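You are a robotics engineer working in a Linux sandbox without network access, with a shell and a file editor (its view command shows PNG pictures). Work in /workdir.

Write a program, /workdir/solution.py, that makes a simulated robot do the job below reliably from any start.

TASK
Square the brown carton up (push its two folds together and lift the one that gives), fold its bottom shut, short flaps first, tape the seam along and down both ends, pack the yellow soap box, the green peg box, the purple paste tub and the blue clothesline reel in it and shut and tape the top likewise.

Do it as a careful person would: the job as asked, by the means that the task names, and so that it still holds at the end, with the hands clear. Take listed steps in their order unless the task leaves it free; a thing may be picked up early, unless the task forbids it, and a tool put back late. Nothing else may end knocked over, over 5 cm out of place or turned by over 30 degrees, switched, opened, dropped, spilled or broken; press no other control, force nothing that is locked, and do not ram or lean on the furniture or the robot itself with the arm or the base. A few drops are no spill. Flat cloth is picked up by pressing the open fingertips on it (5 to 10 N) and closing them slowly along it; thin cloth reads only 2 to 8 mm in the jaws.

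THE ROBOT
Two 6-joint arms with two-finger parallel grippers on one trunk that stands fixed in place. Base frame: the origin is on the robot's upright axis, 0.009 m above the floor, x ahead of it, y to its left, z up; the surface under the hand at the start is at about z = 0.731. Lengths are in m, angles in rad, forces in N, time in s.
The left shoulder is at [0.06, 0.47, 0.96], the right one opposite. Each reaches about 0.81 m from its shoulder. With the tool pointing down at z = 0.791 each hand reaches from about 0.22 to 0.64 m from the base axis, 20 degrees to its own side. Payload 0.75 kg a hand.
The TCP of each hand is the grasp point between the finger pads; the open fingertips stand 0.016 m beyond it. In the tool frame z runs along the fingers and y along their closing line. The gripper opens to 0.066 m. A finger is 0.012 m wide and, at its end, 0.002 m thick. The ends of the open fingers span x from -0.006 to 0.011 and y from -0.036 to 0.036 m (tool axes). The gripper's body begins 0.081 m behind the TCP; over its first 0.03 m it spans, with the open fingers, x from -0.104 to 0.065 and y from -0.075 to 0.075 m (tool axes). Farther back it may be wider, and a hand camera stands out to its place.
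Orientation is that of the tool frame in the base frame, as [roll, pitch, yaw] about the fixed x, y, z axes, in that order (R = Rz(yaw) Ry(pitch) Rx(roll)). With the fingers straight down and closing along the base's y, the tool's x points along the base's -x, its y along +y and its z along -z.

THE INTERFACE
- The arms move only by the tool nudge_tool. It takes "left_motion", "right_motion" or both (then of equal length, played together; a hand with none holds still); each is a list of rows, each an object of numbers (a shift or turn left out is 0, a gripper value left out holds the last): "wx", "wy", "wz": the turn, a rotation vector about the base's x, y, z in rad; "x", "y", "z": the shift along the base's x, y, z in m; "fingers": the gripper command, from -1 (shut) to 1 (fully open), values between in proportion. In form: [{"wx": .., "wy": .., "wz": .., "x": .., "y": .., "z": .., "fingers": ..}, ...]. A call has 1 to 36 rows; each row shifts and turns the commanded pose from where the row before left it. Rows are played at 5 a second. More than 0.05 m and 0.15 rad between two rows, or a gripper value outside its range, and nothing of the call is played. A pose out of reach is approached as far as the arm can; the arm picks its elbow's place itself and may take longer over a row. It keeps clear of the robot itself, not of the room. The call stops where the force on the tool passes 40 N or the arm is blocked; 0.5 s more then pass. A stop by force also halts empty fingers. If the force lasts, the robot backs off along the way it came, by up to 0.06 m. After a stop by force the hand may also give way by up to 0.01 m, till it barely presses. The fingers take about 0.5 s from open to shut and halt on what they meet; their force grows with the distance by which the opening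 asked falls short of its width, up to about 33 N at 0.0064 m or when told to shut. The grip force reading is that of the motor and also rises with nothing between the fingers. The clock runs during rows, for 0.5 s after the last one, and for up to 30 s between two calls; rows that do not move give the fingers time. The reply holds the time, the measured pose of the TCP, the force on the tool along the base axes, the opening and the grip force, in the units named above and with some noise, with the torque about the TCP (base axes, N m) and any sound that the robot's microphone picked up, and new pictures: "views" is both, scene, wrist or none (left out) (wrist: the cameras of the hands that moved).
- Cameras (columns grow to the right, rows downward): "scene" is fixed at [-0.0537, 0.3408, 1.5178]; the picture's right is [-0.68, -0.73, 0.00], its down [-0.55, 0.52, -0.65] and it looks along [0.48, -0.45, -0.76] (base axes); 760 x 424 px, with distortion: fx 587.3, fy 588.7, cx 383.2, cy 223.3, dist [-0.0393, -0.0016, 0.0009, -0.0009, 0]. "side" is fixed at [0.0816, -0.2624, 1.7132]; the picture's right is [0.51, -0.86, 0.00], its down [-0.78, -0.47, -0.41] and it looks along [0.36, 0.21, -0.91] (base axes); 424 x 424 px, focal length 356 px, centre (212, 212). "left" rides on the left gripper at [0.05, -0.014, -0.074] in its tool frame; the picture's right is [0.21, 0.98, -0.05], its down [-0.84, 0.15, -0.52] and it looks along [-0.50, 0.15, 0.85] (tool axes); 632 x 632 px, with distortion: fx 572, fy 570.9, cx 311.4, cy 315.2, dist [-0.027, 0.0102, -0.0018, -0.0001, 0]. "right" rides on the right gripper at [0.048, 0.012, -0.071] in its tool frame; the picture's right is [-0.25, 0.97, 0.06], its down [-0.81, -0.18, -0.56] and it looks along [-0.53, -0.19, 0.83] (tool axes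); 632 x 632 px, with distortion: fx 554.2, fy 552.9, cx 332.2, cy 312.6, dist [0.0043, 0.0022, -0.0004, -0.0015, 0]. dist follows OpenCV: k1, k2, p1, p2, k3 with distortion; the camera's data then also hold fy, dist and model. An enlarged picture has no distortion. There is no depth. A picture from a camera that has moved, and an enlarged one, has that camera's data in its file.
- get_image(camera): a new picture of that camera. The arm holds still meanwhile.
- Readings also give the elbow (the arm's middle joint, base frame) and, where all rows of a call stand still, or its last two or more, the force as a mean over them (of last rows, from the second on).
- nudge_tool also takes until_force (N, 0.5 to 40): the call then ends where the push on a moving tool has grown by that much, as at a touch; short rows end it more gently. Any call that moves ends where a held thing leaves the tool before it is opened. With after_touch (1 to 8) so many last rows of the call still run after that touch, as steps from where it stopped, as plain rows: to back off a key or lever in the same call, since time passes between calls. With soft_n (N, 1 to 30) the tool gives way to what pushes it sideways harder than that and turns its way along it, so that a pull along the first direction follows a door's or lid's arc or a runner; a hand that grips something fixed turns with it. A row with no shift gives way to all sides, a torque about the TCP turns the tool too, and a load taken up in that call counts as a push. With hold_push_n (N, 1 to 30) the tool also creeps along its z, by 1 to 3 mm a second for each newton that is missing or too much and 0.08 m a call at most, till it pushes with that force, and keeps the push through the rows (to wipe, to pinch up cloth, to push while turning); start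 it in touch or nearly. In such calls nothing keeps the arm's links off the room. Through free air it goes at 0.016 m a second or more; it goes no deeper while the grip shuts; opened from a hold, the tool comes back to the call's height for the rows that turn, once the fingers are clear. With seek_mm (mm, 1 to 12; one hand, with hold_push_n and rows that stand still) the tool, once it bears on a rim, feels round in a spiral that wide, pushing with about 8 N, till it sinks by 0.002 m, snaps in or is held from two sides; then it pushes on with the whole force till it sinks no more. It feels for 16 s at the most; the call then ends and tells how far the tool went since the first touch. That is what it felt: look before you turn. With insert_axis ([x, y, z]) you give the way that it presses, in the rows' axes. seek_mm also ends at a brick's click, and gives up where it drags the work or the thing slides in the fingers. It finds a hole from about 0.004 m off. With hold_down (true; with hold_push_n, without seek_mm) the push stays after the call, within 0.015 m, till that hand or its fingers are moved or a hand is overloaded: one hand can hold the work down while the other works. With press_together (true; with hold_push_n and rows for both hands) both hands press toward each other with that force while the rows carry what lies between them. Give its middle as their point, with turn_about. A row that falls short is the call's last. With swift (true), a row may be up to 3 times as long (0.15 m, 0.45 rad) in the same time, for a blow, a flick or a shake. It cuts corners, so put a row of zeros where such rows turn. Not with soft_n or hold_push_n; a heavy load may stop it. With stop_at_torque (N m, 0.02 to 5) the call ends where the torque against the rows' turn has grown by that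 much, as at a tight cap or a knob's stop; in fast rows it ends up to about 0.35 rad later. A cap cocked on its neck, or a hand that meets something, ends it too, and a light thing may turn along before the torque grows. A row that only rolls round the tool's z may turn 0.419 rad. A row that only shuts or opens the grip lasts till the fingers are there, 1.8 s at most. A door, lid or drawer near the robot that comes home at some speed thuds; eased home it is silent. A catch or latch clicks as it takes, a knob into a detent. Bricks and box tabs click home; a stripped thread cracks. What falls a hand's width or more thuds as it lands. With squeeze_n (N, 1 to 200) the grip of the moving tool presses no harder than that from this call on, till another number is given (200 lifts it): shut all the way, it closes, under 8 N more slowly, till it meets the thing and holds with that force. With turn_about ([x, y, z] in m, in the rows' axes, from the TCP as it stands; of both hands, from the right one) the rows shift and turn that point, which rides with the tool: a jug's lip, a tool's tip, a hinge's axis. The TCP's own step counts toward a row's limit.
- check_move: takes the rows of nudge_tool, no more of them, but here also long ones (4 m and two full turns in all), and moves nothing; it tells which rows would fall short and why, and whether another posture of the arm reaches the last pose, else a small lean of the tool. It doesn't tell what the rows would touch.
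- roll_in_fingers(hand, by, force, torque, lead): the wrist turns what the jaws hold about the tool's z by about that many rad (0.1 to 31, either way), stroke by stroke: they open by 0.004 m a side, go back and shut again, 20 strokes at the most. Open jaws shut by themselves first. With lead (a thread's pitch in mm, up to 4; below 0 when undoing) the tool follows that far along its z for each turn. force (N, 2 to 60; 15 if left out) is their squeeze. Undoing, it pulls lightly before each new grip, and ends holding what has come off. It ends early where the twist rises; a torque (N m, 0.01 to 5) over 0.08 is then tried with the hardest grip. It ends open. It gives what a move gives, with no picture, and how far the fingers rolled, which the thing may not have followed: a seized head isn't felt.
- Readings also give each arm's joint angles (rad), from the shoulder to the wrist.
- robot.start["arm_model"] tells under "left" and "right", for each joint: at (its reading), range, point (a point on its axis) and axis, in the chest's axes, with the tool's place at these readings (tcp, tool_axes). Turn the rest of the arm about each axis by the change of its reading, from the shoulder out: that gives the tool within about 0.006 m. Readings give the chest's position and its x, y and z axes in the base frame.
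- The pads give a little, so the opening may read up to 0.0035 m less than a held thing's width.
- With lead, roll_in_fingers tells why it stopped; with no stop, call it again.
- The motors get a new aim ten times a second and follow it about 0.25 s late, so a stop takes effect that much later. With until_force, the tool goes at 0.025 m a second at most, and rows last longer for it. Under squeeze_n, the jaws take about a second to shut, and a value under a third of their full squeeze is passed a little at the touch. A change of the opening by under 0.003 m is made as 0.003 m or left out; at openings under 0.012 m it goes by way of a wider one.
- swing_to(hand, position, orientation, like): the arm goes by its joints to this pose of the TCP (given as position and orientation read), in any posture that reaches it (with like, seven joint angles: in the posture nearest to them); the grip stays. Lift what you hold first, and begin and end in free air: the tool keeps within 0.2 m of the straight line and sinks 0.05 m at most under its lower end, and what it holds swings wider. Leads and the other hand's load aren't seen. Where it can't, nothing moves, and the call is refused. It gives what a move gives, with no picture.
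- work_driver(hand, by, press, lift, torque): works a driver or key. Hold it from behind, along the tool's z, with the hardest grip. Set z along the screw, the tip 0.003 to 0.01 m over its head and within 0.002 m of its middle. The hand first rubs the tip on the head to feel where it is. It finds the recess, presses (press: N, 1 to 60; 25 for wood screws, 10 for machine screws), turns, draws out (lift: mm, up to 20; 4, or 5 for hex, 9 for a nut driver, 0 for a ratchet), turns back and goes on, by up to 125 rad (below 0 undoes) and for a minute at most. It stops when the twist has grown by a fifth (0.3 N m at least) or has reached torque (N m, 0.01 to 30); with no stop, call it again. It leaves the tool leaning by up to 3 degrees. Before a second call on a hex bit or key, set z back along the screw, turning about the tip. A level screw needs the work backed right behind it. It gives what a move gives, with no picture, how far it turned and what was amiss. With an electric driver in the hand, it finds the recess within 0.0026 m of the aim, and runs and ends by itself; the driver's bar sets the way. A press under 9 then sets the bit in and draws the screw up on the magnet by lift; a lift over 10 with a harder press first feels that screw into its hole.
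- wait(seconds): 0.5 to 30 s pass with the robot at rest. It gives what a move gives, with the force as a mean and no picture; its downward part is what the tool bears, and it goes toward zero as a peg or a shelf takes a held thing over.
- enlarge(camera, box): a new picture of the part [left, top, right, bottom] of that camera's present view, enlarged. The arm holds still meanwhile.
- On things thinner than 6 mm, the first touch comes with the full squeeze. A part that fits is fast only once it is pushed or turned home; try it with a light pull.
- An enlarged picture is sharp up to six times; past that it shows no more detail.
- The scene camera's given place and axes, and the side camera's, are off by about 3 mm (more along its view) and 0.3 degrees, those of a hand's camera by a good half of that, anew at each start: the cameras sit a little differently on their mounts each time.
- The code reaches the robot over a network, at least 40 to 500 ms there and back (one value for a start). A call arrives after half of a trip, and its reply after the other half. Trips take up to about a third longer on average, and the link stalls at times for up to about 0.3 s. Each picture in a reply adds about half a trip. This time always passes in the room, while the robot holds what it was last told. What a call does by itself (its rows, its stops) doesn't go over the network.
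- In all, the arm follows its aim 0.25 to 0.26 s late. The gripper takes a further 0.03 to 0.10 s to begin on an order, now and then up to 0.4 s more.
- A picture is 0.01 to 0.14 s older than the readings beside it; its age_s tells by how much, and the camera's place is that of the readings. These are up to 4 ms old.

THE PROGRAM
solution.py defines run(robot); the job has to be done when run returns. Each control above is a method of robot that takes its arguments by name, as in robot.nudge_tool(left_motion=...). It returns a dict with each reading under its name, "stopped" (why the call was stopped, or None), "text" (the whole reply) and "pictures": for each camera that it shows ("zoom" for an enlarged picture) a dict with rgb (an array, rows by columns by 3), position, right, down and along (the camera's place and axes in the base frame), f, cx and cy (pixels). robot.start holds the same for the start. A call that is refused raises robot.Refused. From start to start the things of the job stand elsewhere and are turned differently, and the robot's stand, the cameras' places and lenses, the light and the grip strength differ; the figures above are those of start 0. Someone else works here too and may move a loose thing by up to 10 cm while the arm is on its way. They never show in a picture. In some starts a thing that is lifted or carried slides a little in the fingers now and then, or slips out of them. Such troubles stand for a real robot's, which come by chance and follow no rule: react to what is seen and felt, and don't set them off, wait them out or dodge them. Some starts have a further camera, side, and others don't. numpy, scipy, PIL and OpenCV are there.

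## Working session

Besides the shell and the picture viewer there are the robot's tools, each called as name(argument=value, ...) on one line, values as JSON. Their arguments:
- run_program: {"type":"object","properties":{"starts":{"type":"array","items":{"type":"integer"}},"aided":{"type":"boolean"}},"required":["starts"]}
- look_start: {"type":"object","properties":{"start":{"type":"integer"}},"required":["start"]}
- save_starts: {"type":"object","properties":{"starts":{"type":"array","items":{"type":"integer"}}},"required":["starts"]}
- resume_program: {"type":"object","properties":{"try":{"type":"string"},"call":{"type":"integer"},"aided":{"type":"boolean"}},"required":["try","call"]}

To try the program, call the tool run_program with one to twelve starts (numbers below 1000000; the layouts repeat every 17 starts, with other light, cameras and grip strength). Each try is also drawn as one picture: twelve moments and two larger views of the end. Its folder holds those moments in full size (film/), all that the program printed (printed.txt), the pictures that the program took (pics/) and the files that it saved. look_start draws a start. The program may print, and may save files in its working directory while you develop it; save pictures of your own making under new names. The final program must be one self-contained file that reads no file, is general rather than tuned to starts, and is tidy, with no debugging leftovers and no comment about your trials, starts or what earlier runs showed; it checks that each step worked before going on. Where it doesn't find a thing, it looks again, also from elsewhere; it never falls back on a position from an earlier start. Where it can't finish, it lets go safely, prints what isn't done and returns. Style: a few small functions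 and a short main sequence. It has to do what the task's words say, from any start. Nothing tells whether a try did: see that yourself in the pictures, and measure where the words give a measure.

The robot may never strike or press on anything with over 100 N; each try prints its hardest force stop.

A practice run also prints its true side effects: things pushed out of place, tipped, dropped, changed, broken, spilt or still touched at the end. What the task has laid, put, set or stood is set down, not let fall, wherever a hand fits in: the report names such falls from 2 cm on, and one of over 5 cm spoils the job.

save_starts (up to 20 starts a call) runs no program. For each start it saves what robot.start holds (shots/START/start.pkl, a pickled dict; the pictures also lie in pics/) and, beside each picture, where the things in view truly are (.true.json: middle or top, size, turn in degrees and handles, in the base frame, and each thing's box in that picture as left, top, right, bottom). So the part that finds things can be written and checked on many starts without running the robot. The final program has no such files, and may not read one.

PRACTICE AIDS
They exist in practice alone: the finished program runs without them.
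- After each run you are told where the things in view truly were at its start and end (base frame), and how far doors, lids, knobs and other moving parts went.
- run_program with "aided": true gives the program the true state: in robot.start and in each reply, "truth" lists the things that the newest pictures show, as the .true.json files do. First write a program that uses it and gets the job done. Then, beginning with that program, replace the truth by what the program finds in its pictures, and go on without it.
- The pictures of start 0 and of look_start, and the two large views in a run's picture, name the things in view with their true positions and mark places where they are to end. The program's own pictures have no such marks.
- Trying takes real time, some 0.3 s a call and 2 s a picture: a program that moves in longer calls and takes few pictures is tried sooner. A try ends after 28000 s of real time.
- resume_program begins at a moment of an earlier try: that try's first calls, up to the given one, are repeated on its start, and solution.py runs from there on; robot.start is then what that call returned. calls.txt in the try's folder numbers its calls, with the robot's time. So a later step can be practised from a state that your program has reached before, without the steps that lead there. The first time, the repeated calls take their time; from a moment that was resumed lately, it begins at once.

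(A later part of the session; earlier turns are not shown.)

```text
truly, parts that move: brown carton left bottom flap turns from 90 (shut) to 0 (open) degrees: 0 at the start, 0 to 102.6 on the way, 89.7 at the end; brown carton front bottom flap turns from 90 (shut) to 0 (open) degrees: 0 at the start, 0 to 90.3 on the way, 90 at the end; brown carton back bottom flap turns from 90 (shut) to 0 (open) degrees: 0 at the start, -12.3 to 90.3 on the way, 90 at the end; brown carton left wall turns from 90 (shut) to 0 (open) degrees: 2 at the start, 2 to 135 on the way, 89.7 at the end; brown carton right bottom flap turns from 90 (shut) to 0 (open) degrees: -0 at the start, -0 to 155.5 on the way, 89.7 at the end; brown carton back wall turns from 90 (shut) to 0 (open) degrees: 178 at the start, 45 to 178 on the way, 90.3 at the end; brown carton left top flap turns from 90 (shut) to 0 (open) degrees: 0 at the start, 0 to 101.6 on the way, 90 at the end; brown carton right wall turns from 90 (shut) to 0 (open) degrees: 2 at the start, 2 to 135 on the way, 89.7 at the end

start 126: the program ran to its end; ended at 1626 s after 941 calls; force stops 0; side effects: none; picture: runs/134_start126/film.png
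truly, at the start (base frame, m): brown carton middle [0.445, -0.163, 0.751], turned -79.0 degrees; yellow soap box middle [0.453, 0.132, 0.78], turned 91.0 degrees; brown carton inside top [0.401, -0.172, 0.838], turned -79.0 degrees; green peg box middle [0.56, 0.113, 0.782], turned -79.0 degrees; purple paste tub middle [0.648, 0.16, 0.782], turned 83.0 degrees; blue clothesline reel middle [0.649, 0.08, 0.781], turned 25.0 degrees; brown carton left bottom flap middle [0.35, -0.146, 0.758], turned to 0.0 degrees (shut 90.0, open 0.0); brown carton front bottom flap middle [0.353, -0.181, 0.751], turned to 0.0 degrees (shut 90.0, open 0.0); brown carton left wall middle [0.438, -0.129, 0.758], turned to 2.0 degrees (shut 90.0, open 0.0); brown carton back bottom flap middle [0.385, -0.348, 0.761], turned to 0.0 degrees (shut 90.0, open 0.0); brown carton left top flap middle [0.527, -0.112, 0.758], turned to 0.0 degrees (shut 90.0, open 0.0); brown carton back wall middle [0.477, -0.33, 0.761], turned to 178.0 degrees (shut 90.0, open 0.0); brown carton front top flap middle [0.537, -0.146, 0.751], turned to 0.0 degrees (shut 90.0, open 0.0); brown carton back top flap middle [0.569, -0.312, 0.761], turned to 0.0 degrees (shut 90.0, open 0.0)
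truly, at the end (base frame, m): brown carton middle [0.471, -0.195, 0.802], turned -71.0 degrees; brown carton right top flap middle [0.414, -0.3, 0.845], turned to 94.6 degrees (shut 90.0, open 0.0); brown carton right wall middle [0.429, -0.34, 0.802], turned to 88.7 degrees (shut 90.0, open 0.0); brown carton back top flap middle [0.349, -0.241, 0.852], turned to 90.2 degrees (shut 90.0, open 0.0); brown carton back wall middle [0.308, -0.254, 0.802], turned to 91.3 degrees (shut 90.0, open 0.0); red tape gun middle [0.525, -0.582, 0.778], turned 37.0 degrees; brown carton right bottom flap middle [0.414, -0.3, 0.755], turned to 89.7 degrees (shut 90.0, open 0.0); brown carton front top flap middle [0.43, -0.209, 0.852], turned to 90.2 degrees (shut 90.0, open 0.0); brown carton left wall middle [0.35, -0.109, 0.802], turned to 88.7 degrees (shut 90.0, open 0.0); brown carton left top flap middle [0.365, -0.15, 0.849], turned to 90.0 degrees (shut 90.0, open 0.0); brown carton front bottom flap middle [0.43, -0.209, 0.751], turned to 90.0 degrees (shut 90.0, open 0.0)
truly, parts that move: brown carton left bottom flap turns from 90 (shut) to 0 (open) degrees: 0 at the start, 0 to 102.7 on the way, 89.7 at the end; brown carton front bottom flap turns from 90 (shut) to 0 (open) degrees: 0 at the start, 0 to 90.3 on the way, 90 at the end; brown carton left wall turns from 90 (shut) to 0 (open) degrees: 2 at the start, 2 to 135 on the way, 88.7 at the end; brown carton back bottom flap turns from 90 (shut) to 0 (open) degrees: 0 at the start, -12.2 to 90.3 on the way, 90 at the end; brown carton left top flap turns from 90 (shut) to 0 (open) degrees: 0 at the start, 0 to 102.4 on the way, 90 at the end; brown carton back wall turns from 90 (shut) to 0 (open) degrees: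 178 at the start, 45 to 178 on the way, 91.3 at the end; brown carton front top flap turns from 90 (shut) to 0 (open) degrees: 0 at the start, -1.4 to 90.3 on the way, 90.2 at the end; brown carton back top flap turns from 90 (shut) to 0 (open) degrees: 0 at the start, -0.8 to 90.3 on the way, 90.2 at the end

start 128: the program ran to its end; ended at 1874 s after 951 calls; force stops 0; side effects: none; picture: runs/134_start128/film.png
truly, at the start (base frame, m): brown carton middle [0.383, -0.171, 0.741], turned -106.0 degrees; yellow soap box middle [0.514, 0.088, 0.767], turned 103.0 degrees; brown carton inside top [0.34, -0.158, 0.828], turned -106.0 degrees; green peg box middle [0.41, 0.095, 0.769], turned 127.0 degrees; purple paste tub middle [0.335, 0.171, 0.769], turned 105.0 degrees; blue clothesline reel middle [0.337, 0.067, 0.77], turned 125.0 degrees; brown carton back top flap middle [0.427, -0.36, 0.751], turned to 0.0 degrees (shut 90.0, open 0.0); brown carton back wall middle [0.336, -0.334, 0.751], turned to 178.0 degrees (shut 90.0, open 0.0); brown carton front top flap middle [0.473, -0.196, 0.741], turned to 0.0 degrees (shut 90.0, open 0.0); carton leaflet middle [0.665, -0.288, 0.872], turned -97.0 degrees; brown carton left top flap middle [0.479, -0.161, 0.748], turned to 0.0 degrees (shut 90.0, open 0.0); brown carton left wall middle [0.392, -0.137, 0.748], turned to 2.0 degrees (shut 90.0, open 0.0); brown carton back bottom flap middle [0.246, -0.308, 0.751], turned to 0.0 degrees (shut 90.0, open 0.0); goods board middle [0.414, 0.088, 0.745], turned 82.0 degrees; brown carton front bottom flap middle [0.293, -0.145, 0.741], turned to 0.0 degrees (shut 90.0, open 0.0); brown carton left bottom flap middle [0.306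, -0.112, 0.748], turned to 0.0 degrees (shut 90.0, open 0.0)
truly, at the end (base frame, m): brown carton middle [0.483, -0.175, 0.792], turned -71.0 degrees; red tape gun middle [0.31, -0.563, 0.768], turned -65.0 degrees; goods board middle [0.414, 0.088, 0.745], turned 82.0 degrees; brown carton left wall middle [0.361, -0.092, 0.792], turned to 87.8 degrees (shut 90.0, open 0.0); brown carton right top flap middle [0.427, -0.282, 0.835], turned to 94.8 degrees (shut 90.0, open 0.0); brown carton right wall middle [0.442, -0.322, 0.792], turned to 87.8 degrees (shut 90.0, open 0.0); brown carton left top flap middle [0.377, -0.132, 0.838], turned to 90.0 degrees (shut 90.0, open 0.0); brown carton back top flap middle [0.362, -0.224, 0.842], turned to 90.2 degrees (shut 90.0, open 0.0); brown carton back wall middle [0.321, -0.238, 0.791], turned to 92.2 degrees (shut 90.0, open 0.0); brown carton right bottom flap middle [0.427, -0.281, 0.745], turned to 89.7 degrees (shut 90.0, open 0.0); brown carton front top flap middle [0.442, -0.189, 0.842], turned to 90.2 degrees (shut 90.0, open 0.0); carton leaflet middle [0.665, -0.288, 0.872], turned -97.0 degrees
truly, parts that move: brown carton back top flap turns from 90 (shut) to 0 (open) degrees: 0 at the start, -0.8 to 90.3 on the way, 90.2 at the end; brown carton back wall turns from 90 (shut) to 0 (open) degrees: 178 at the start, 45.8 to 178 on the way, 92.2 at the end; brown carton front top flap turns from 90 (shut) to 0 (open) degrees: 0 at the start, -1.4 to 90.3 on the way, 90.2 at the end; brown carton left top flap turns from 90 (shut) to 0 (open) degrees: 0 at the start, 0 to 100.4 on the way, 90 at the end; brown carton left wall turns from 90 (shut) to 0 (open) degrees: 2 at the start, 2 to 134.2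 on the way, 87.8 at the end; brown carton back bottom flap turns from 90 (shut) to 0 (open) degrees: 0 at the start, -11.4 to 90.3 on the way, 90 at the end; brown carton front bottom flap turns from 90 (shut) to 0 (open) degrees: 0 at the start, 0 to 90.3 on the way, 90 at the end; brown carton left bottom flap turns from 90 (shut) to 0 (open) degrees: 0 at the start, 0 to 102.2 on the way, 89.7 at the end
!! 290 a thing has slipped out of the fingers ['tape_bottom:645', 'tape:528', 'take_gun:376', 'move:352', 'play:54', 'play:325']

start 130: the program ran to its end; ended at 2013 s after 1181 calls; force stops 0; side effects: none; picture: runs/134_start130/film.png
truly, at the start (base frame, m): yellow soap box middle [0.559, -0.01, 0.767], turned -66.0 degrees; brown carton inside top [0.369, -0.235, 0.826], turned -103.0 degrees; green peg box middle [0.476, -0.008, 0.769], turned 117.0 degrees; purple paste tub middle [0.393, -0.045, 0.769], turned 87.0 degrees; blue clothesline reel middle [0.398, 0.056, 0.767], turned 97.0 degrees; goods board middle [0.476, -0.012, 0.744], turned 80.0 degrees; brown carton back top flap middle [0.467, -0.431, 0.749], turned to 0.0 degrees (shut 90.0, open 0.0); brown carton back wall middle [0.375, -0.411, 0.749], turned to 178.0 degrees (shut 90.0, open 0.0); brown carton left bottom flap middle [0.333, -0.191, 0.746], turned to 0.0 degrees (shut 90.0, open 0.0); brown carton left wall middle [0.42, -0.211, 0.746], turned to 2.0 degrees (shut 90.0, open 0.0); brown carton back bottom flap middle [0.284, -0.39, 0.749], turned to 0.0 degrees (shut 90.0, open 0.0); brown carton front top flap middle [0.504, -0.265, 0.739], turned to 0.0 degrees (shut 90.0, open 0.0); brown carton front bottom flap middle [0.321, -0.224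, 0.739], turned to 0.0 degrees (shut 90.0, open 0.0); brown carton left top flap middle [0.508, -0.23, 0.746], turned to 0.0 degrees (shut 90.0, open 0.0); red tape gun middle [0.442, -0.666, 0.766], turned -35.0 degrees; carton leaflet middle [0.749, -0.251, 0.87], turned -101.0 degrees
truly, at the end (base frame, m): brown carton middle [0.464, -0.241, 0.789], turned -77.0 degrees; brown carton right top flap middle [0.398, -0.341, 0.832], turned to 95.2 degrees (shut 90.0, open 0.0); brown carton right wall middle [0.409, -0.383, 0.789], turned to 87.7 degrees (shut 90.0, open 0.0); brown carton back top flap middle [0.339, -0.277, 0.84], turned to 90.2 degrees (shut 90.0, open 0.0); red tape gun middle [0.448, -0.687, 0.766], turned -52.0 degrees; brown carton back wall middle [0.297, -0.287, 0.789], turned to 92.3 degrees (shut 90.0, open 0.0); brown carton right bottom flap middle [0.398, -0.341, 0.743], turned to 89.7 degrees (shut 90.0, open 0.0); brown carton left wall middle [0.352, -0.146, 0.789], turned to 87.7 degrees (shut 90.0, open 0.0); brown carton front top flap middle [0.422, -0.251, 0.84], turned to 90.3 degrees (shut 90.0, open 0.0); goods board middle [0.476, -0.012, 0.744], turned 80.0 degrees; brown carton left top flap middle [0.364, -0.187, 0.836], turned to 90.0 degrees (shut 90.0, open 0.0); brown carton front bottom flap middle [0.422, -0.251, 0.739], turned to 90.0 degrees (shut 90.0, open 0.0)
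truly, parts that move: brown carton back top flap turns from 90 (shut) to 0 (open) degrees: 0 at the start, -0.8 to 90.3 on the way, 90.2 at the end; brown carton back wall turns from 90 (shut) to 0 (open) degrees: 178 at the start, 45.7 to 178 on the way, 92.3 at the end; brown carton left bottom flap turns from 90 (shut) to 0 (open) degrees: 0 at the start, 0 to 102.2 on the way, 89.7 at the end; brown carton left wall turns from 90 (shut) to 0 (open) degrees: 2 at the start, 2 to 134.3 on the way, 87.7 at the end; brown carton back bottom flap turns from 90 (shut) to 0 (open) degrees: 0 at the start, -11.7 to 90.3 on the way, 90 at the end; brown carton front top flap turns from 90 (shut) to 0 (open) degrees: 0 at the start, -0.8 to 90.3 on the way, 90.3 at the end; brown carton front bottom flap turns from 90 (shut) to 0 (open) degrees: 0 at the start, 0 to 90.3 on the way, 90 at the end; brown carton left top flap turns from 90 (shut) to 0 (open) degrees: 0 at the start, 0 to 100.1 on the way, 90 at the end
!! 311 a thing has slipped out of the fingers ['tape_bottom:645', 'tape:530', 'go:50', 'go:448', 'travel:508', 'cover:503', 'play:54', 'play:325']
!! 560 a thing has slipped out of the fingers ['pack:184', 'put_in:166', 'hand_over:140', 'pack:184', 'put_in:167', 'pick:78', 'move:352', 'play:54', 'play:325']
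!! 695 the soap box does not stay in its place ['pack:184', 'put_in:166', 'hand_over:142', 'pick:69', 'approach:473']
```

```bash
cd /workdir; dev/l 134_start115 50 292 | cut -c1-135
```

```text
54 carton q0.99 (295 -179)8 err (1 -1 -1) r(0 0 0) -88/-88 0/0 0/0 0/0 0/nan
67 carton q0.99 (306 -173)6 err (1 -1 0) r(0 0 0) -88/-88 0/0 0/0 0/0 0/nan
park right -10 square_up open_walls
74 carton q0.98 (306 -174)6 err (1 -2 -1) r(0 0 0) -88/-88 0/0 0/0 0/0 0/nan
felt [-10.33] [-4.168] 3.0 0.8 0.5    82 pushed (356 -177 750) y7 t(90 0) -88 0 0 0 nan lag (-4 -5 -1) (3 2 2)
86 16N (354 -171 750) y7 t(90 0) -88 0 0 0 nan lag (14 18 -4) (6 -22 -3)
88 40 (354 -171 750) y7 t(90 0) -88 0 0 0 nan lag (12 19 -7) (10 -18 4)
92 90 (354 -171 750) y7 t(90 0) -88 0 0 0 nan lag (1 0 0) (13 0 21)
104 square carton q0.98 (305 -182)7 err (0 -5 3) r(0 0 0) -88/-88 0/0 0/0 0/0 0/nan
place carton [ 305. -182.] 7 5.6 [1.2 3.8 0.6]
109 carton q0.99 (304 -178)7 err (0 -1 1) r(0 0 0) -88/-88 0/0 0/0 0/0 0/nan
113 carton q0.99 (304 -178)7 err (0 -1 1) r(0 0 0) -88/-88 0/0 0/0 0/0 0/nan
felt [4.204] [-2.9] 1.1 0.5    120 pushed (357 -182 750) y8 t(90 0) -88 0 0 0 nan lag (-4 0 0) (5 -1 1)
124 16N (357 -175 769) y9 t(84 -6) -88 0 0 0 nan lag (-1 1 2) (4 -4 -1)
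126 40 (359 -167 801) y10 t(75 -15) -88 0 0 0 nan lag (-2 0 2) (0 18 4)
[127] stopped in row 8 (right hand): the arm was blocked
130 90 (365 -171 757) y11 t(90 0) -83 0 0 0 nan lag (1 0 2) (17 -4 25)
143 square carton q0.89 (318 -185)11 err (2 -5 -4) r(0 0 0) -88/-83 0/0 0/0 0/0 0/0
place carton [ 318. -185.] 11 7.1 [3.2 3.4 0.4]
149 carton q0.98 (318 -185)11 err (2 -5 -1) r(0 1 0) -88/-83 0/0 0/0 0/0 0/0
felt [4.929] [-1.6] 3.4 0.4    156 pushed (367 -188 757) y10 t(90 0) -83 0 0 0 0 lag (-3 -1 1) (5 0 1)
160 16N (365 -180 776) y11 t(90 0) -70 0 0 0 0 lag (-1 3 2) (3 -10 -1)
162 40 (361 -164 812) y10 t(89 1) -41 0 1 0 0 lag (-3 6 -3) (13 -16 9)
166 90 (339 -88 833) y12 t(89 -1) -8 0 1 1 0 lag (2 3 0) (16 -2 21)
178 square carton q0.92 (297 -117)11 err (1 -3 3) r(0 0 0) -12/-13 0/0 0/1 0/nan 0/0
== 178 done: squaring the carton up
place carton [ 370. -230.] 25 5.0 [0.  0.1 0.  0.  0.  0.8 0.1 0.  2.4 0.1 0.4 0.1 0. ]
184 carton q0.92 (297 -117)11 err (1 -3 1) r(0 0 -1) -12/-13 0/0 0/1 0/1 0/0
192 carton q0.97 (371 -224)24 err (0 -3 1) r(0 1 -1) -14/-14 0/-2 0/1 0/0 0/0
197 carton q0.97 (357 -236)24 err (0 -4 1) r(1 0 -1) -14/-14 2/3 0/1 0/0 0/0
202 carton q0.94 (350 -227)26 err (1 -4 1) r(1 0 -1) -11/-11 3/2 0/1 0/0 0/0
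207 carton q0.95 (348 -217)26 err (1 -4 2) r(1 0 -1) -5/-4 4/3 0/1 0/0 0/0
212 carton q0.95 (343 -210)26 err (1 -3 1) r(1 0 -1) -1/-1 5/3 0/1 0/0 0/0
219 carton q0.94 (342 -201)26 err (0 -3 1) r(0 0 -1) -5/-6 2/1 2/1 1/0 4/0
== 219 done: standing it bottom up
223 carton q0.94 (342 -200)26 err (0 -3 2) r(0 0 -1) -5/-6 2/1 2/1 1/0 4/0
reach 4.0
park right 8 fold_shut fold_short
[240] stopped in row 1 (right hand): the force on the tool passed its limit at 40 N (the readings are from after the stop)
241 short (380 -188 879) y72 t(0 0) -67 -6 0 -6 4 lag (0 0 0) (0 0 0)
257 carton q0.35 (342 -200)26 err (-52 25 1) r(0 0 -49) -5/-40 0/-5 95/-2 0/-1 55/1
!! 257 the carton is not as expected ['fold_shut:139', 'fold_short:128', 'check_flaps:24', 'see_carton:18', 'look:87', 'look:549']
275 found carton q0.25 (364 -286)42 err (-33 -57 2) r(0 0 -32) -4/-35 -3/-1 -1/-1 0/-1 0/1
287 carton q0.66 (379 -232)71 err (-18 -4 4) r(0 0 -2) -20/-35 5/-1 4/-1 15/-1 6/1
reach inf
291 carton q0.91 (398 -230)73 err (0 -2 2) r(0 0 -1) -34/-35 3/-1 0/-1 3/-1 4/1
!! 291 there is no place for the carton ['fold_shut:134', 'keep_in_reach:730', 'carry_carton:678', 'best_place:425']
```

```bash
cd /workdir && dev/l 134_start115 200 260 | cut -c1-220; grep -n "def " dev/job1.py dev/job2.py dev/job3.py
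```

```text
202 carton q0.94 (350 -227)26 err (1 -4 1) r(1 0 -1) -11/-11 3/2 0/1 0/0 0/0
207 carton q0.95 (348 -217)26 err (1 -4 2) r(1 0 -1) -5/-4 4/3 0/1 0/0 0/0
212 carton q0.95 (343 -210)26 err (1 -3 1) r(1 0 -1) -1/-1 5/3 0/1 0/0 0/0
219 carton q0.94 (342 -201)26 err (0 -3 1) r(0 0 -1) -5/-6 2/1 2/1 1/0 4/0
== 219 done: standing it bottom up
223 carton q0.94 (342 -200)26 err (0 -3 2) r(0 0 -1) -5/-6 2/1 2/1 1/0 4/0
reach 4.0
park right 8 fold_shut fold_short
[240] stopped in row 1 (right hand): the force on the tool passed its limit at 40 N (the readings are from after the stop)
241 short (380 -188 879) y72 t(0 0) -67 -6 0 -6 4 lag (0 0 0) (0 0 0)
257 carton q0.35 (342 -200)26 err (-52 25 1) r(0 0 -49) -5/-40 0/-5 95/-2 0/-1 55/1
!! 257 the carton is not as expected ['fold_shut:139', 'fold_short:128', 'check_flaps:24', 'see_carton:18', 'look:87', 'look:549']
dev/job1.py:5:def bed(carton):
dev/job1.py:10:def lying(carton, angle):
dev/job1.py:16:def survey(bench):
dev/job1.py:53:def blade(side, down, slant, roll):
dev/job1.py:58:def stop_strokes(F):
dev/job1.py:60:    def stroke(x, down, slant, roll, rise):
dev/job1.py:68:def lift_strokes(F, angle):
dev/job1.py:70:    def stroke(x, down, slant, roll):
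dev/job1.py:71:        def fold(a):
dev/job1.py:81:def make_room(bench, carton):
dev/job1.py:83:    def costs(_):
dev/job1.py:100:def open_walls(bench, carton, higher):
dev/job1.py:102:    def squeeze(angle, force, share=1.):
dev/job1.py:138:def see_lying(bench, carton):
dev/job1.py:140:    def fitted(angle):
dev/job1.py:155:def square_up(bench):
dev/job2.py:9:def flap(K, which, angle):
dev/job2.py:14:def see_carton(bench, *flaps):
dev/job2.py:22:def check_flaps(bench, *flaps):
dev/job2.py:30:def find_carton(bench):
dev/job2.py:32:    def fitted(outcome):
dev/job2.py:46:def push_strokes(K, side):
dev/job2.py:48:    def stroke(turn, roll, lever):
dev/job2.py:58:def crease_strokes(K):
dev/job2.py:66:def turn_strokes(K, side, first=0):
dev/job2.py:68:    def stroke(down, roll):
dev/job2.py:75:def seam_strokes(K):
dev/job2.py:82:def crease(bench, K):
dev/job2.py:97:def turn_down(bench, K, hand):
dev/job2.py:109:def hold_seam(bench, stroke):
dev/job2.py:118:def fold_short(bench, K):
dev/job2.py:132:def fold_shut(bench):
dev/job2.py:158:def gun_grip(slant=30):
dev/job2.py:163:def gun_strokes(bench, G, held, spare=0):
dev/job2.py:169:    def stroke(slant, turn, shift, way, tip):
dev/job2.py:181:def gun_poses(K, held, places):
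dev/job2.py:183:    def tool(y, z, elevation, swing=0):
dev/job2.py:189:def right_end_strokes(K, held):
dev/job2.py:190:    def stroke(e):
dev/job2.py:196:def top_strokes(K, held, first=0):
dev/job2.py:201:def left_end_strokes(K, held):
dev/job2.py:202:    def stroke(e, swing):
dev/job2.py:210:def steady_strokes(K):
dev/job2.py:212:    def stroke(spot, R):
dev/job2.py:218:def hoist_strokes(G, sign):
dev/job2.py:220:    def stroke(first, last, shift):
dev/job2.py:231:def topple_strokes(G, side):
dev/job2.py:233:    def stroke(pitch, sign):
dev/job2.py:243:def hold_gun(bench):
dev/job2.py:250:def find_gun(bench):
dev/job2.py:252:    def fitted(R, turn):
dev/job2.py:274:def hoist_gun(bench):
dev/job2.py:276:    def laying(G):
dev/job2.py:279:    def costs(G):
dev/job2.py:301:def topple_gun(bench):
dev/job2.py:303:    def cost(side):
dev/job2.py:317:def righting_strokes(G):
dev/job2.py:321:def slide_gun(bench):
dev/job2.py:323:    def costs(G):
dev/job2.py:334:def right_gun(bench):
dev/job2.py:352:def grip_handle(bench, T):
dev/job2.py:364:def take_gun(bench):
dev/job2.py:384:def lay_gun(bench, stroke, G):
dev/job2.py:398:def put_gun(bench, G):
dev/job2.py:404:def roll(bench, normal, force, poses):
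dev/job2.py:410:    def twisted():
dev/job2.py:435:def trim_gun(bench):
dev/job2.py:452:def tape_right_end(bench):
dev/job2.py:465:def tape_seam(bench):
dev/job2.py:477:def tape_left_end(bench):
dev/job2.py:493:def tape_tints(K, view):
dev/job2.py:503:def taped_spots(bench, K):
dev/job2.py:509:def is_taped(bench):
dev/job2.py:522:def tape(bench, rest):
dev/job2.py:543:def raise_strokes(K, site):
dev/job2.py:550:    def stroke(y, slant, roll):
dev/job2.py:558:def clamp_strokes(K, site, side, over=True):
dev/job2.py:564:    def stroke(roll, turn):
dev/job2.py:565:        def grip(out, tilt, share):
dev/job2.py:575:def sites(bench, height):
dev/job2.py:581:def working_costs(bench, K):
dev/job2.py:590:def turning_costs(bench, K):
dev/job2.py:596:def stand_up(bench):
dev/job2.py:598:    def costs(K):
dev/job2.py:635:def tape_bottom(bench):
dev/job2.py:637:    def costs(G):
dev/job2.py:648:def tape_top(bench):
dev/job2.py:652:def is_packed(bench, good):
dev/job2.py:657:def carry_carton(bench, over):
dev/job2.py:659:    def costs(site):
dev/job2.py:667:    def both(first, last):
dev/job2.py:670:    def clamp(T, down=0):
dev/job2.py:699:def is_bottom_up(bench):
dev/job2.py:711:def turn_upright(bench):
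dev/job2.py:722:def keep_in_reach(bench):
dev/job3.py:8:def grip_on(turn, tilt, pitch):
dev/job3.py:14:def down_to(T, height=.07):
dev/job3.py:18:def turns_of(good):
dev/job3.py:22:def slot_of(bench, good):
dev/job3.py:28:def packing_grips(bench, good):
dev/job3.py:30:    def grip(turn, pitch):
dev/job3.py:40:def ground(bench, T):
dev/job3.py:46:def find_good(bench, good):
dev/job3.py:48:    def fitted(sizes):
dev/job3.py:67:def pick(bench, hand, good, grips):
dev/job3.py:82:def set_down(bench, good, T, height, turns=(0,)):
dev/job3.py:97:def fetching_grips(good):
dev/job3.py:102:def grip_cost(bench, hand, good, grips, T):
dev/job3.py:107:def is_handy(bench, good):
dev/job3.py:112:def relay(bench, good, limit):
dev/job3.py:114:    def costs(T):
dev/job3.py:121:    def rated(grips, T):
dev/job3.py:131:def hand_over(bench, good):
dev/job3.py:147:def draw_near(bench, good):
dev/job3.py:149:    def hard():
dev/job3.py:163:def put_in(bench, good):
dev/job3.py:176:def pack(name, bench):
dev/job3.py:199:def draw_back(bench, arm):
dev/job3.py:210:def let_go(bench):
dev/job3.py:230:def attempt(bench, step, tries=8):
dev/job3.py:245:def run(robot):
```

```bash
cd /workdir && sed -n '/^def square_up/,/^def [a-z_]*(/p' dev/job1.py; sed -n '/^def open_walls/,/^def see_lying/p' dev/job1.py
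```

```text
def square_up(bench):
    carton = bench.things['carton']
    for higher in (0, -.0015, .001):
        if carton.form[0] < -83:
            make_room(bench, carton)
        open_walls(bench, carton, higher)
        see_lying(bench, carton)
        if abs(carton.form[0]) < 12:
            return
    raise Failed('the carton does not stay square')
def open_walls(bench, carton, higher):
    """Pushes the folds together, lifts the right one and holds the walls beyond square till they will stay square."""
    def squeeze(angle, force, share=1.):
        push = F[:3, :3] @ rot(X, -angle) @ vec(force * skew, force, min(angle / 20, 4))
        return dict(left=-share * push * (1, 1, 0) - 5 * Z * (angle == 0), right=push)

    for _ in range(3):
        F = bed(carton)
        stop = bench.go('left', stop_strokes(F), 0, ('carton', 'table'), .012)
        lift = bench.go('right', lift_strokes(F, carton.form[0] + 90), 0, ('carton', 'table'), .012)
        if bench.look(carton) < .004:
            break
    skew = place(stop[2] - lift[2], .016 * Z) @ F[:3, 0] / .41
    bench.follow(dict(left=stop[1:2], right=lift[1:2]), 2)
    bench.follow(dict(left=stop[2:3], right=[pose(-.004 * Z) @ lift[2]]), 2, .02, -10 * Z)
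    print('felt', 1e3 * bench.lag('left')[2:], 1e3 * bench.lag('right')[2:] - 4, end=' ')  # dev
    stop = list(pose(-np.clip(bench.lag('left'), -.004, .004) * Z) @ stop)
    lift = list(pose((higher + place(bench.measured('right') - lift[2], .016 * Z)) * Z) @ lift)
    bench.move(dict(right=lift[3:4]), push=dict(right=NONE))
    bench.settle('right')
    bench.follow(dict(left=stop[3:4] * 2), 6, .03, -2.5 * Z)
    bench.note('pushed')  # dev
    bench.move(dict(left=stop[4:5], right=[bench.tool('right')]), .03, push=squeeze(0, 8))
    bench.move(dict(right=lift[4:6]), .05)
    bench.press(squeeze(0, 16))
    bench.note('16N')  # dev
    bench.move(dict(left=stop[4:5], right=lift[6:9]), .05, push=squeeze(40, 14))
    bench.note('40')  # dev
    bench.move(dict(left=stop[4:5], right=lift[9:11]), .05, push=squeeze(60, 16, .5))
    bench.move(dict(left=stop[5:8], right=lift[11:14]), .05, push=squeeze(90, 16, 0))
    bench.move(dict(left=stop[8:]))
    bench.note('90')  # dev
    bench.move(dict(right=lift[14:]), .05, push=dict(right=-8 * Z))
    bench.rest(60)
    bench.move(dict(right=lift[16:13:-1]), .05, push=dict(right=-5 * Z))
    bench.move(dict(right=[pose(.04 * Z) @ lift[13]]), .02, push=dict(right=NONE))


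def see_lying(bench, carton):
```

```bash
cd /workdir && sed -n 40,156p dev/job2.py; ls runs/134_start115 runs/134_start115/pics | head -80; sed -n 222,244p runs/134_start115/calls.txt | cut -c1-200
```

```text
            bench.watch(hand, carton, distance=.48)
    views = bench.views(carton, False)
    _, carton.T, carton.form = max(map(fitted, bench.outcomes), key=lambda seen: seen[0])
    bench.show(carton, 'found')  # dev


def push_strokes(K, side):
    """The edge of the lower pad pushes a short flap down."""
    def stroke(turn, roll, lever):
        poses = []
        for angle, off in [(0, .035)] + [(a, .003) for a in (0, 0, 8, 16, 24, 32, 40, 50, 60, 70, 80, 90, 96, 75, 50)] + [(40, .03)]:
            R = K[:3, :3] @ aim(turn - 90 * side, min(35, 28 + .7 * angle), roll)
            poses.append(tip_at(place(flap(K, 2 - side, angle), (off, -.038 * side, lever)) + .02 * R[:, 1] * np.sign(R[2, 1]), R))
        return poses
    return [(abs(turn) / 20 + 200 * (.064 - lever), stroke(side * turn, side * roll, lever))
            for (turn, roll), lever in product(((0, -90), (0, 90), (-15, -90), (-15, 90), (10, -90)), (.064, .056))]


def crease_strokes(K):
    """The jaws straddle the right wall and squeeze its flap against it."""
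    way = ((0, 100), (8, 50), (13, 30), (19, 12), (19, -2), (20, -14), (20, -23), (19, -30), (16, -33), (13, -36), (13, -38),
           (13, -38), (22, -25), (22, 100))
    return [(abs(tilt - 5) / 5, [K @ tip_at(vec(24, y - 122, z - 4) / 1000, rot(Y, -25) @ rot(X, -tilt) @ aim(90, 90, 90)) for y, z in way])
            for tilt in (5, 15, -5)]


def turn_strokes(K, side, first=0):
    """The fingers pinch the end of a long flap, which stands at the angle `first`, and turn it down."""
    def stroke(down, roll):
        T = tip_at((0, .097, .072 - down * 2e-4), aim(-90, down, roll))
        poses = [flap(K, 1 - side, angle) @ T for angle in (*range(first, 71, 10), 78, 80, 59 - 9 * side)]
        return [poses[0] @ pose(-.05 * Z)] + poses + [poses[-1] @ pose(-.05 * Z)]
    return [(abs(down - 10) / 10, stroke(down, roll)) for down, roll in product((-10, 0, 10, 20), (0, 180))]


def seam_strokes(K):
    """The open left fingers come down astride the seam."""
    return [(abs(turn) / 10 + abs(down - 40) / 10,
             [K @ tip_at((0, .07, z), aim(turn - 90, down)) for z in (.1, .07, .06, .045, .03, .015, .006)])
            for turn, down in product((0, -15, 15, -30), (25, 33, 40, 50))]


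def crease(bench, K):
    """Folds the right short flap over so far and so long that it stays down."""
    stroke = bench.go('right', crease_strokes(K), .066)
    bench.move(dict(right=stroke[1:2]))
    for part, opening in ((stroke[2:6], .044), (stroke[6:9], .026)):
        bench.follow(dict(right=part))
        bench.grip(dict(right=opening))
    bench.follow(dict(right=stroke[9:-2]))
    bench.note('deep')  # dev
    bench.rest(60)
    bench.grip(dict(right=.066))
    bench.move(dict(right=stroke[-2:-1]), push=dict(right=NONE))
    bench.move(dict(right=stroke[-1:]))


def turn_down(bench, K, hand):
    """Turns a long flap nearly shut and keeps hold of it; gives the rest of the stroke."""
    side = bench.arms[hand].side
    angle = round(bench.things['carton'].form[2 - side])
    stroke = bench.go(hand, turn_strokes(K, side, angle if angle > 6 else 0), .04)
    bench.follow({hand: stroke[1:2] * 2}, 3)
    bench.grip({hand: 0})
    bench.press({hand: bench.arms[hand].push - 2 * Z})
    bench.follow({hand: stroke[2:-2]}, 4)
    return stroke[-2:]


def hold_seam(bench, stroke):
    """The left hand presses the long flaps down and stays there."""
    bench.follow(dict(left=stroke), 10)
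    bench.press(dict(left=-10 * Z))
    print('   seam lag', np.round(bench.lag('left') * 1e3))  # dev
    check_flaps(bench, 90, 90, 90)
    bench.arms['left'].holds_seam = True


def fold_short(bench, K):
    """Folds the short flaps and leaves the left hand on its one; gives the carton's pose."""
    strokes = {hand: bench.go(hand, push_strokes(K, arm.side), .04) for hand, arm in bench.arms.items()}
    bench.move({hand: strokes[hand][1:2] for hand in HANDS}, .05)
    bench.follow({hand: strokes[hand][2:-3] for hand in HANDS})
    bench.note('short')  # dev
    bench.rest(20)
    bench.move(dict(right=strokes['right'][-3:-1]), .05, push=dict(right=NONE))
    bench.move(dict(right=strokes['right'][-1:]), .05)
    bench.leave('right', K, (0, -.03, .04))
    crease(bench, check_flaps(bench, 0, 95, 0, 55))
    return check_flaps(bench, 0, 95, 0, 95)


def fold_shut(bench):
    """Folds the upper flaps shut, the short ones first, and leaves the left hand holding the seam down."""
    K, form = keep_in_reach(bench), bench.things['carton'].form
    stages = [(0, 0, 0, 0), (0, 55, 0, 55), (0, 55, 0, 95), *((far, 85, near, 95) for far, near in product((0, 25, 50), (25, 50)))]
    bench.outcomes = [(K, form[0], *flaps, form[5]) for flaps in stages]
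    shorts_free = max(form[1 + FAR], form[1 + NEAR]) < 15
    if shorts_free:
        K = fold_short(bench, K)
    near = turn_down(bench, K, 'right')
    if shorts_free:
        bench.leave('left', K, (0, 0, .02), (0, .13, .03))
    far = turn_down(bench, check_flaps(bench, form[1 + FAR], 90, 80), 'left')
    bench.rest(60)
    bench.move(dict(left=far[:1], right=near[:1]), .06, push=dict(left=NONE))
    bench.grip(dict(left=.03))
    bench.move(dict(left=far[1:]))
    hold = bench.go('left', seam_strokes(check_flaps(bench, 48, 90, 68)), .066)
    bench.follow(dict(left=hold[1:5]))
    bench.press(dict(right=NONE))
    bench.grip(dict(right=.016))
    bench.move(dict(right=near[1:]), .06)
    hold_seam(bench, hold[5:])


# ---------------------------------------------------------------- taping
runs/134_start115:
calls.txt
film
film.png
log.txt
look104.jpg
look109.jpg
look113.jpg
look143.jpg
look149.jpg
look178.jpg
look184.jpg
look192.jpg
look197.jpg
look202.jpg
look207.jpg
look212.jpg
look219.jpg
look223.jpg
look257.jpg
look275.jpg
look287.jpg
look291.jpg
look299.jpg
look311.jpg
look315.jpg
look323.jpg
look335.jpg
look339.jpg
look347.jpg
look359.jpg
look363.jpg
look371.jpg
look383.jpg
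look387.jpg
look395.jpg
look399.jpg
look403.jpg
look411.jpg
look423.jpg
look427.jpg
look54.jpg
look67.jpg
look74.jpg
pics
printed.txt
solution.py
st

runs/134_start115/pics:
000_left.json
000_left.png
000_right.json
000_right.png
000_scene.json
000_scene.png
000_side.json
000_side.png
004_scene.json
004_scene.png
005_side.json
005_side.png
006_right.json
006_right.png
010_left.json
010_left.png
013_left.json
013_left.png
018_left.json
018_left.png
020_left.json
020_left.png
023_left.json
023_left.png
025_left.json
025_left.png
028_right.json
028_right.png
030_right.json
030_right.png
222 618.4 s get_image
223 618.8 s get_image
224 624.3 s nudge_tool
225 626.0 s nudge_tool
226 632.0 s nudge_tool
227 633.6 s nudge_tool
228 638.0 s nudge_tool
229 639.7 s nudge_tool
230 640.7 s nudge_tool
231 642.2 s nudge_tool
232 643.2 s nudge_tool
233 644.2 s nudge_tool
234 645.1 s nudge_tool
235 646.1 s nudge_tool
236 647.1 s nudge_tool
237 648.0 s nudge_tool
238 649.2 s nudge_tool
239 651.1 s nudge_tool
240 652.3 s nudge_tool
241 652.6 s get_image
242 673.5 s wait
243 675.3 s nudge_tool
244 676.9 s nudge_tool
```

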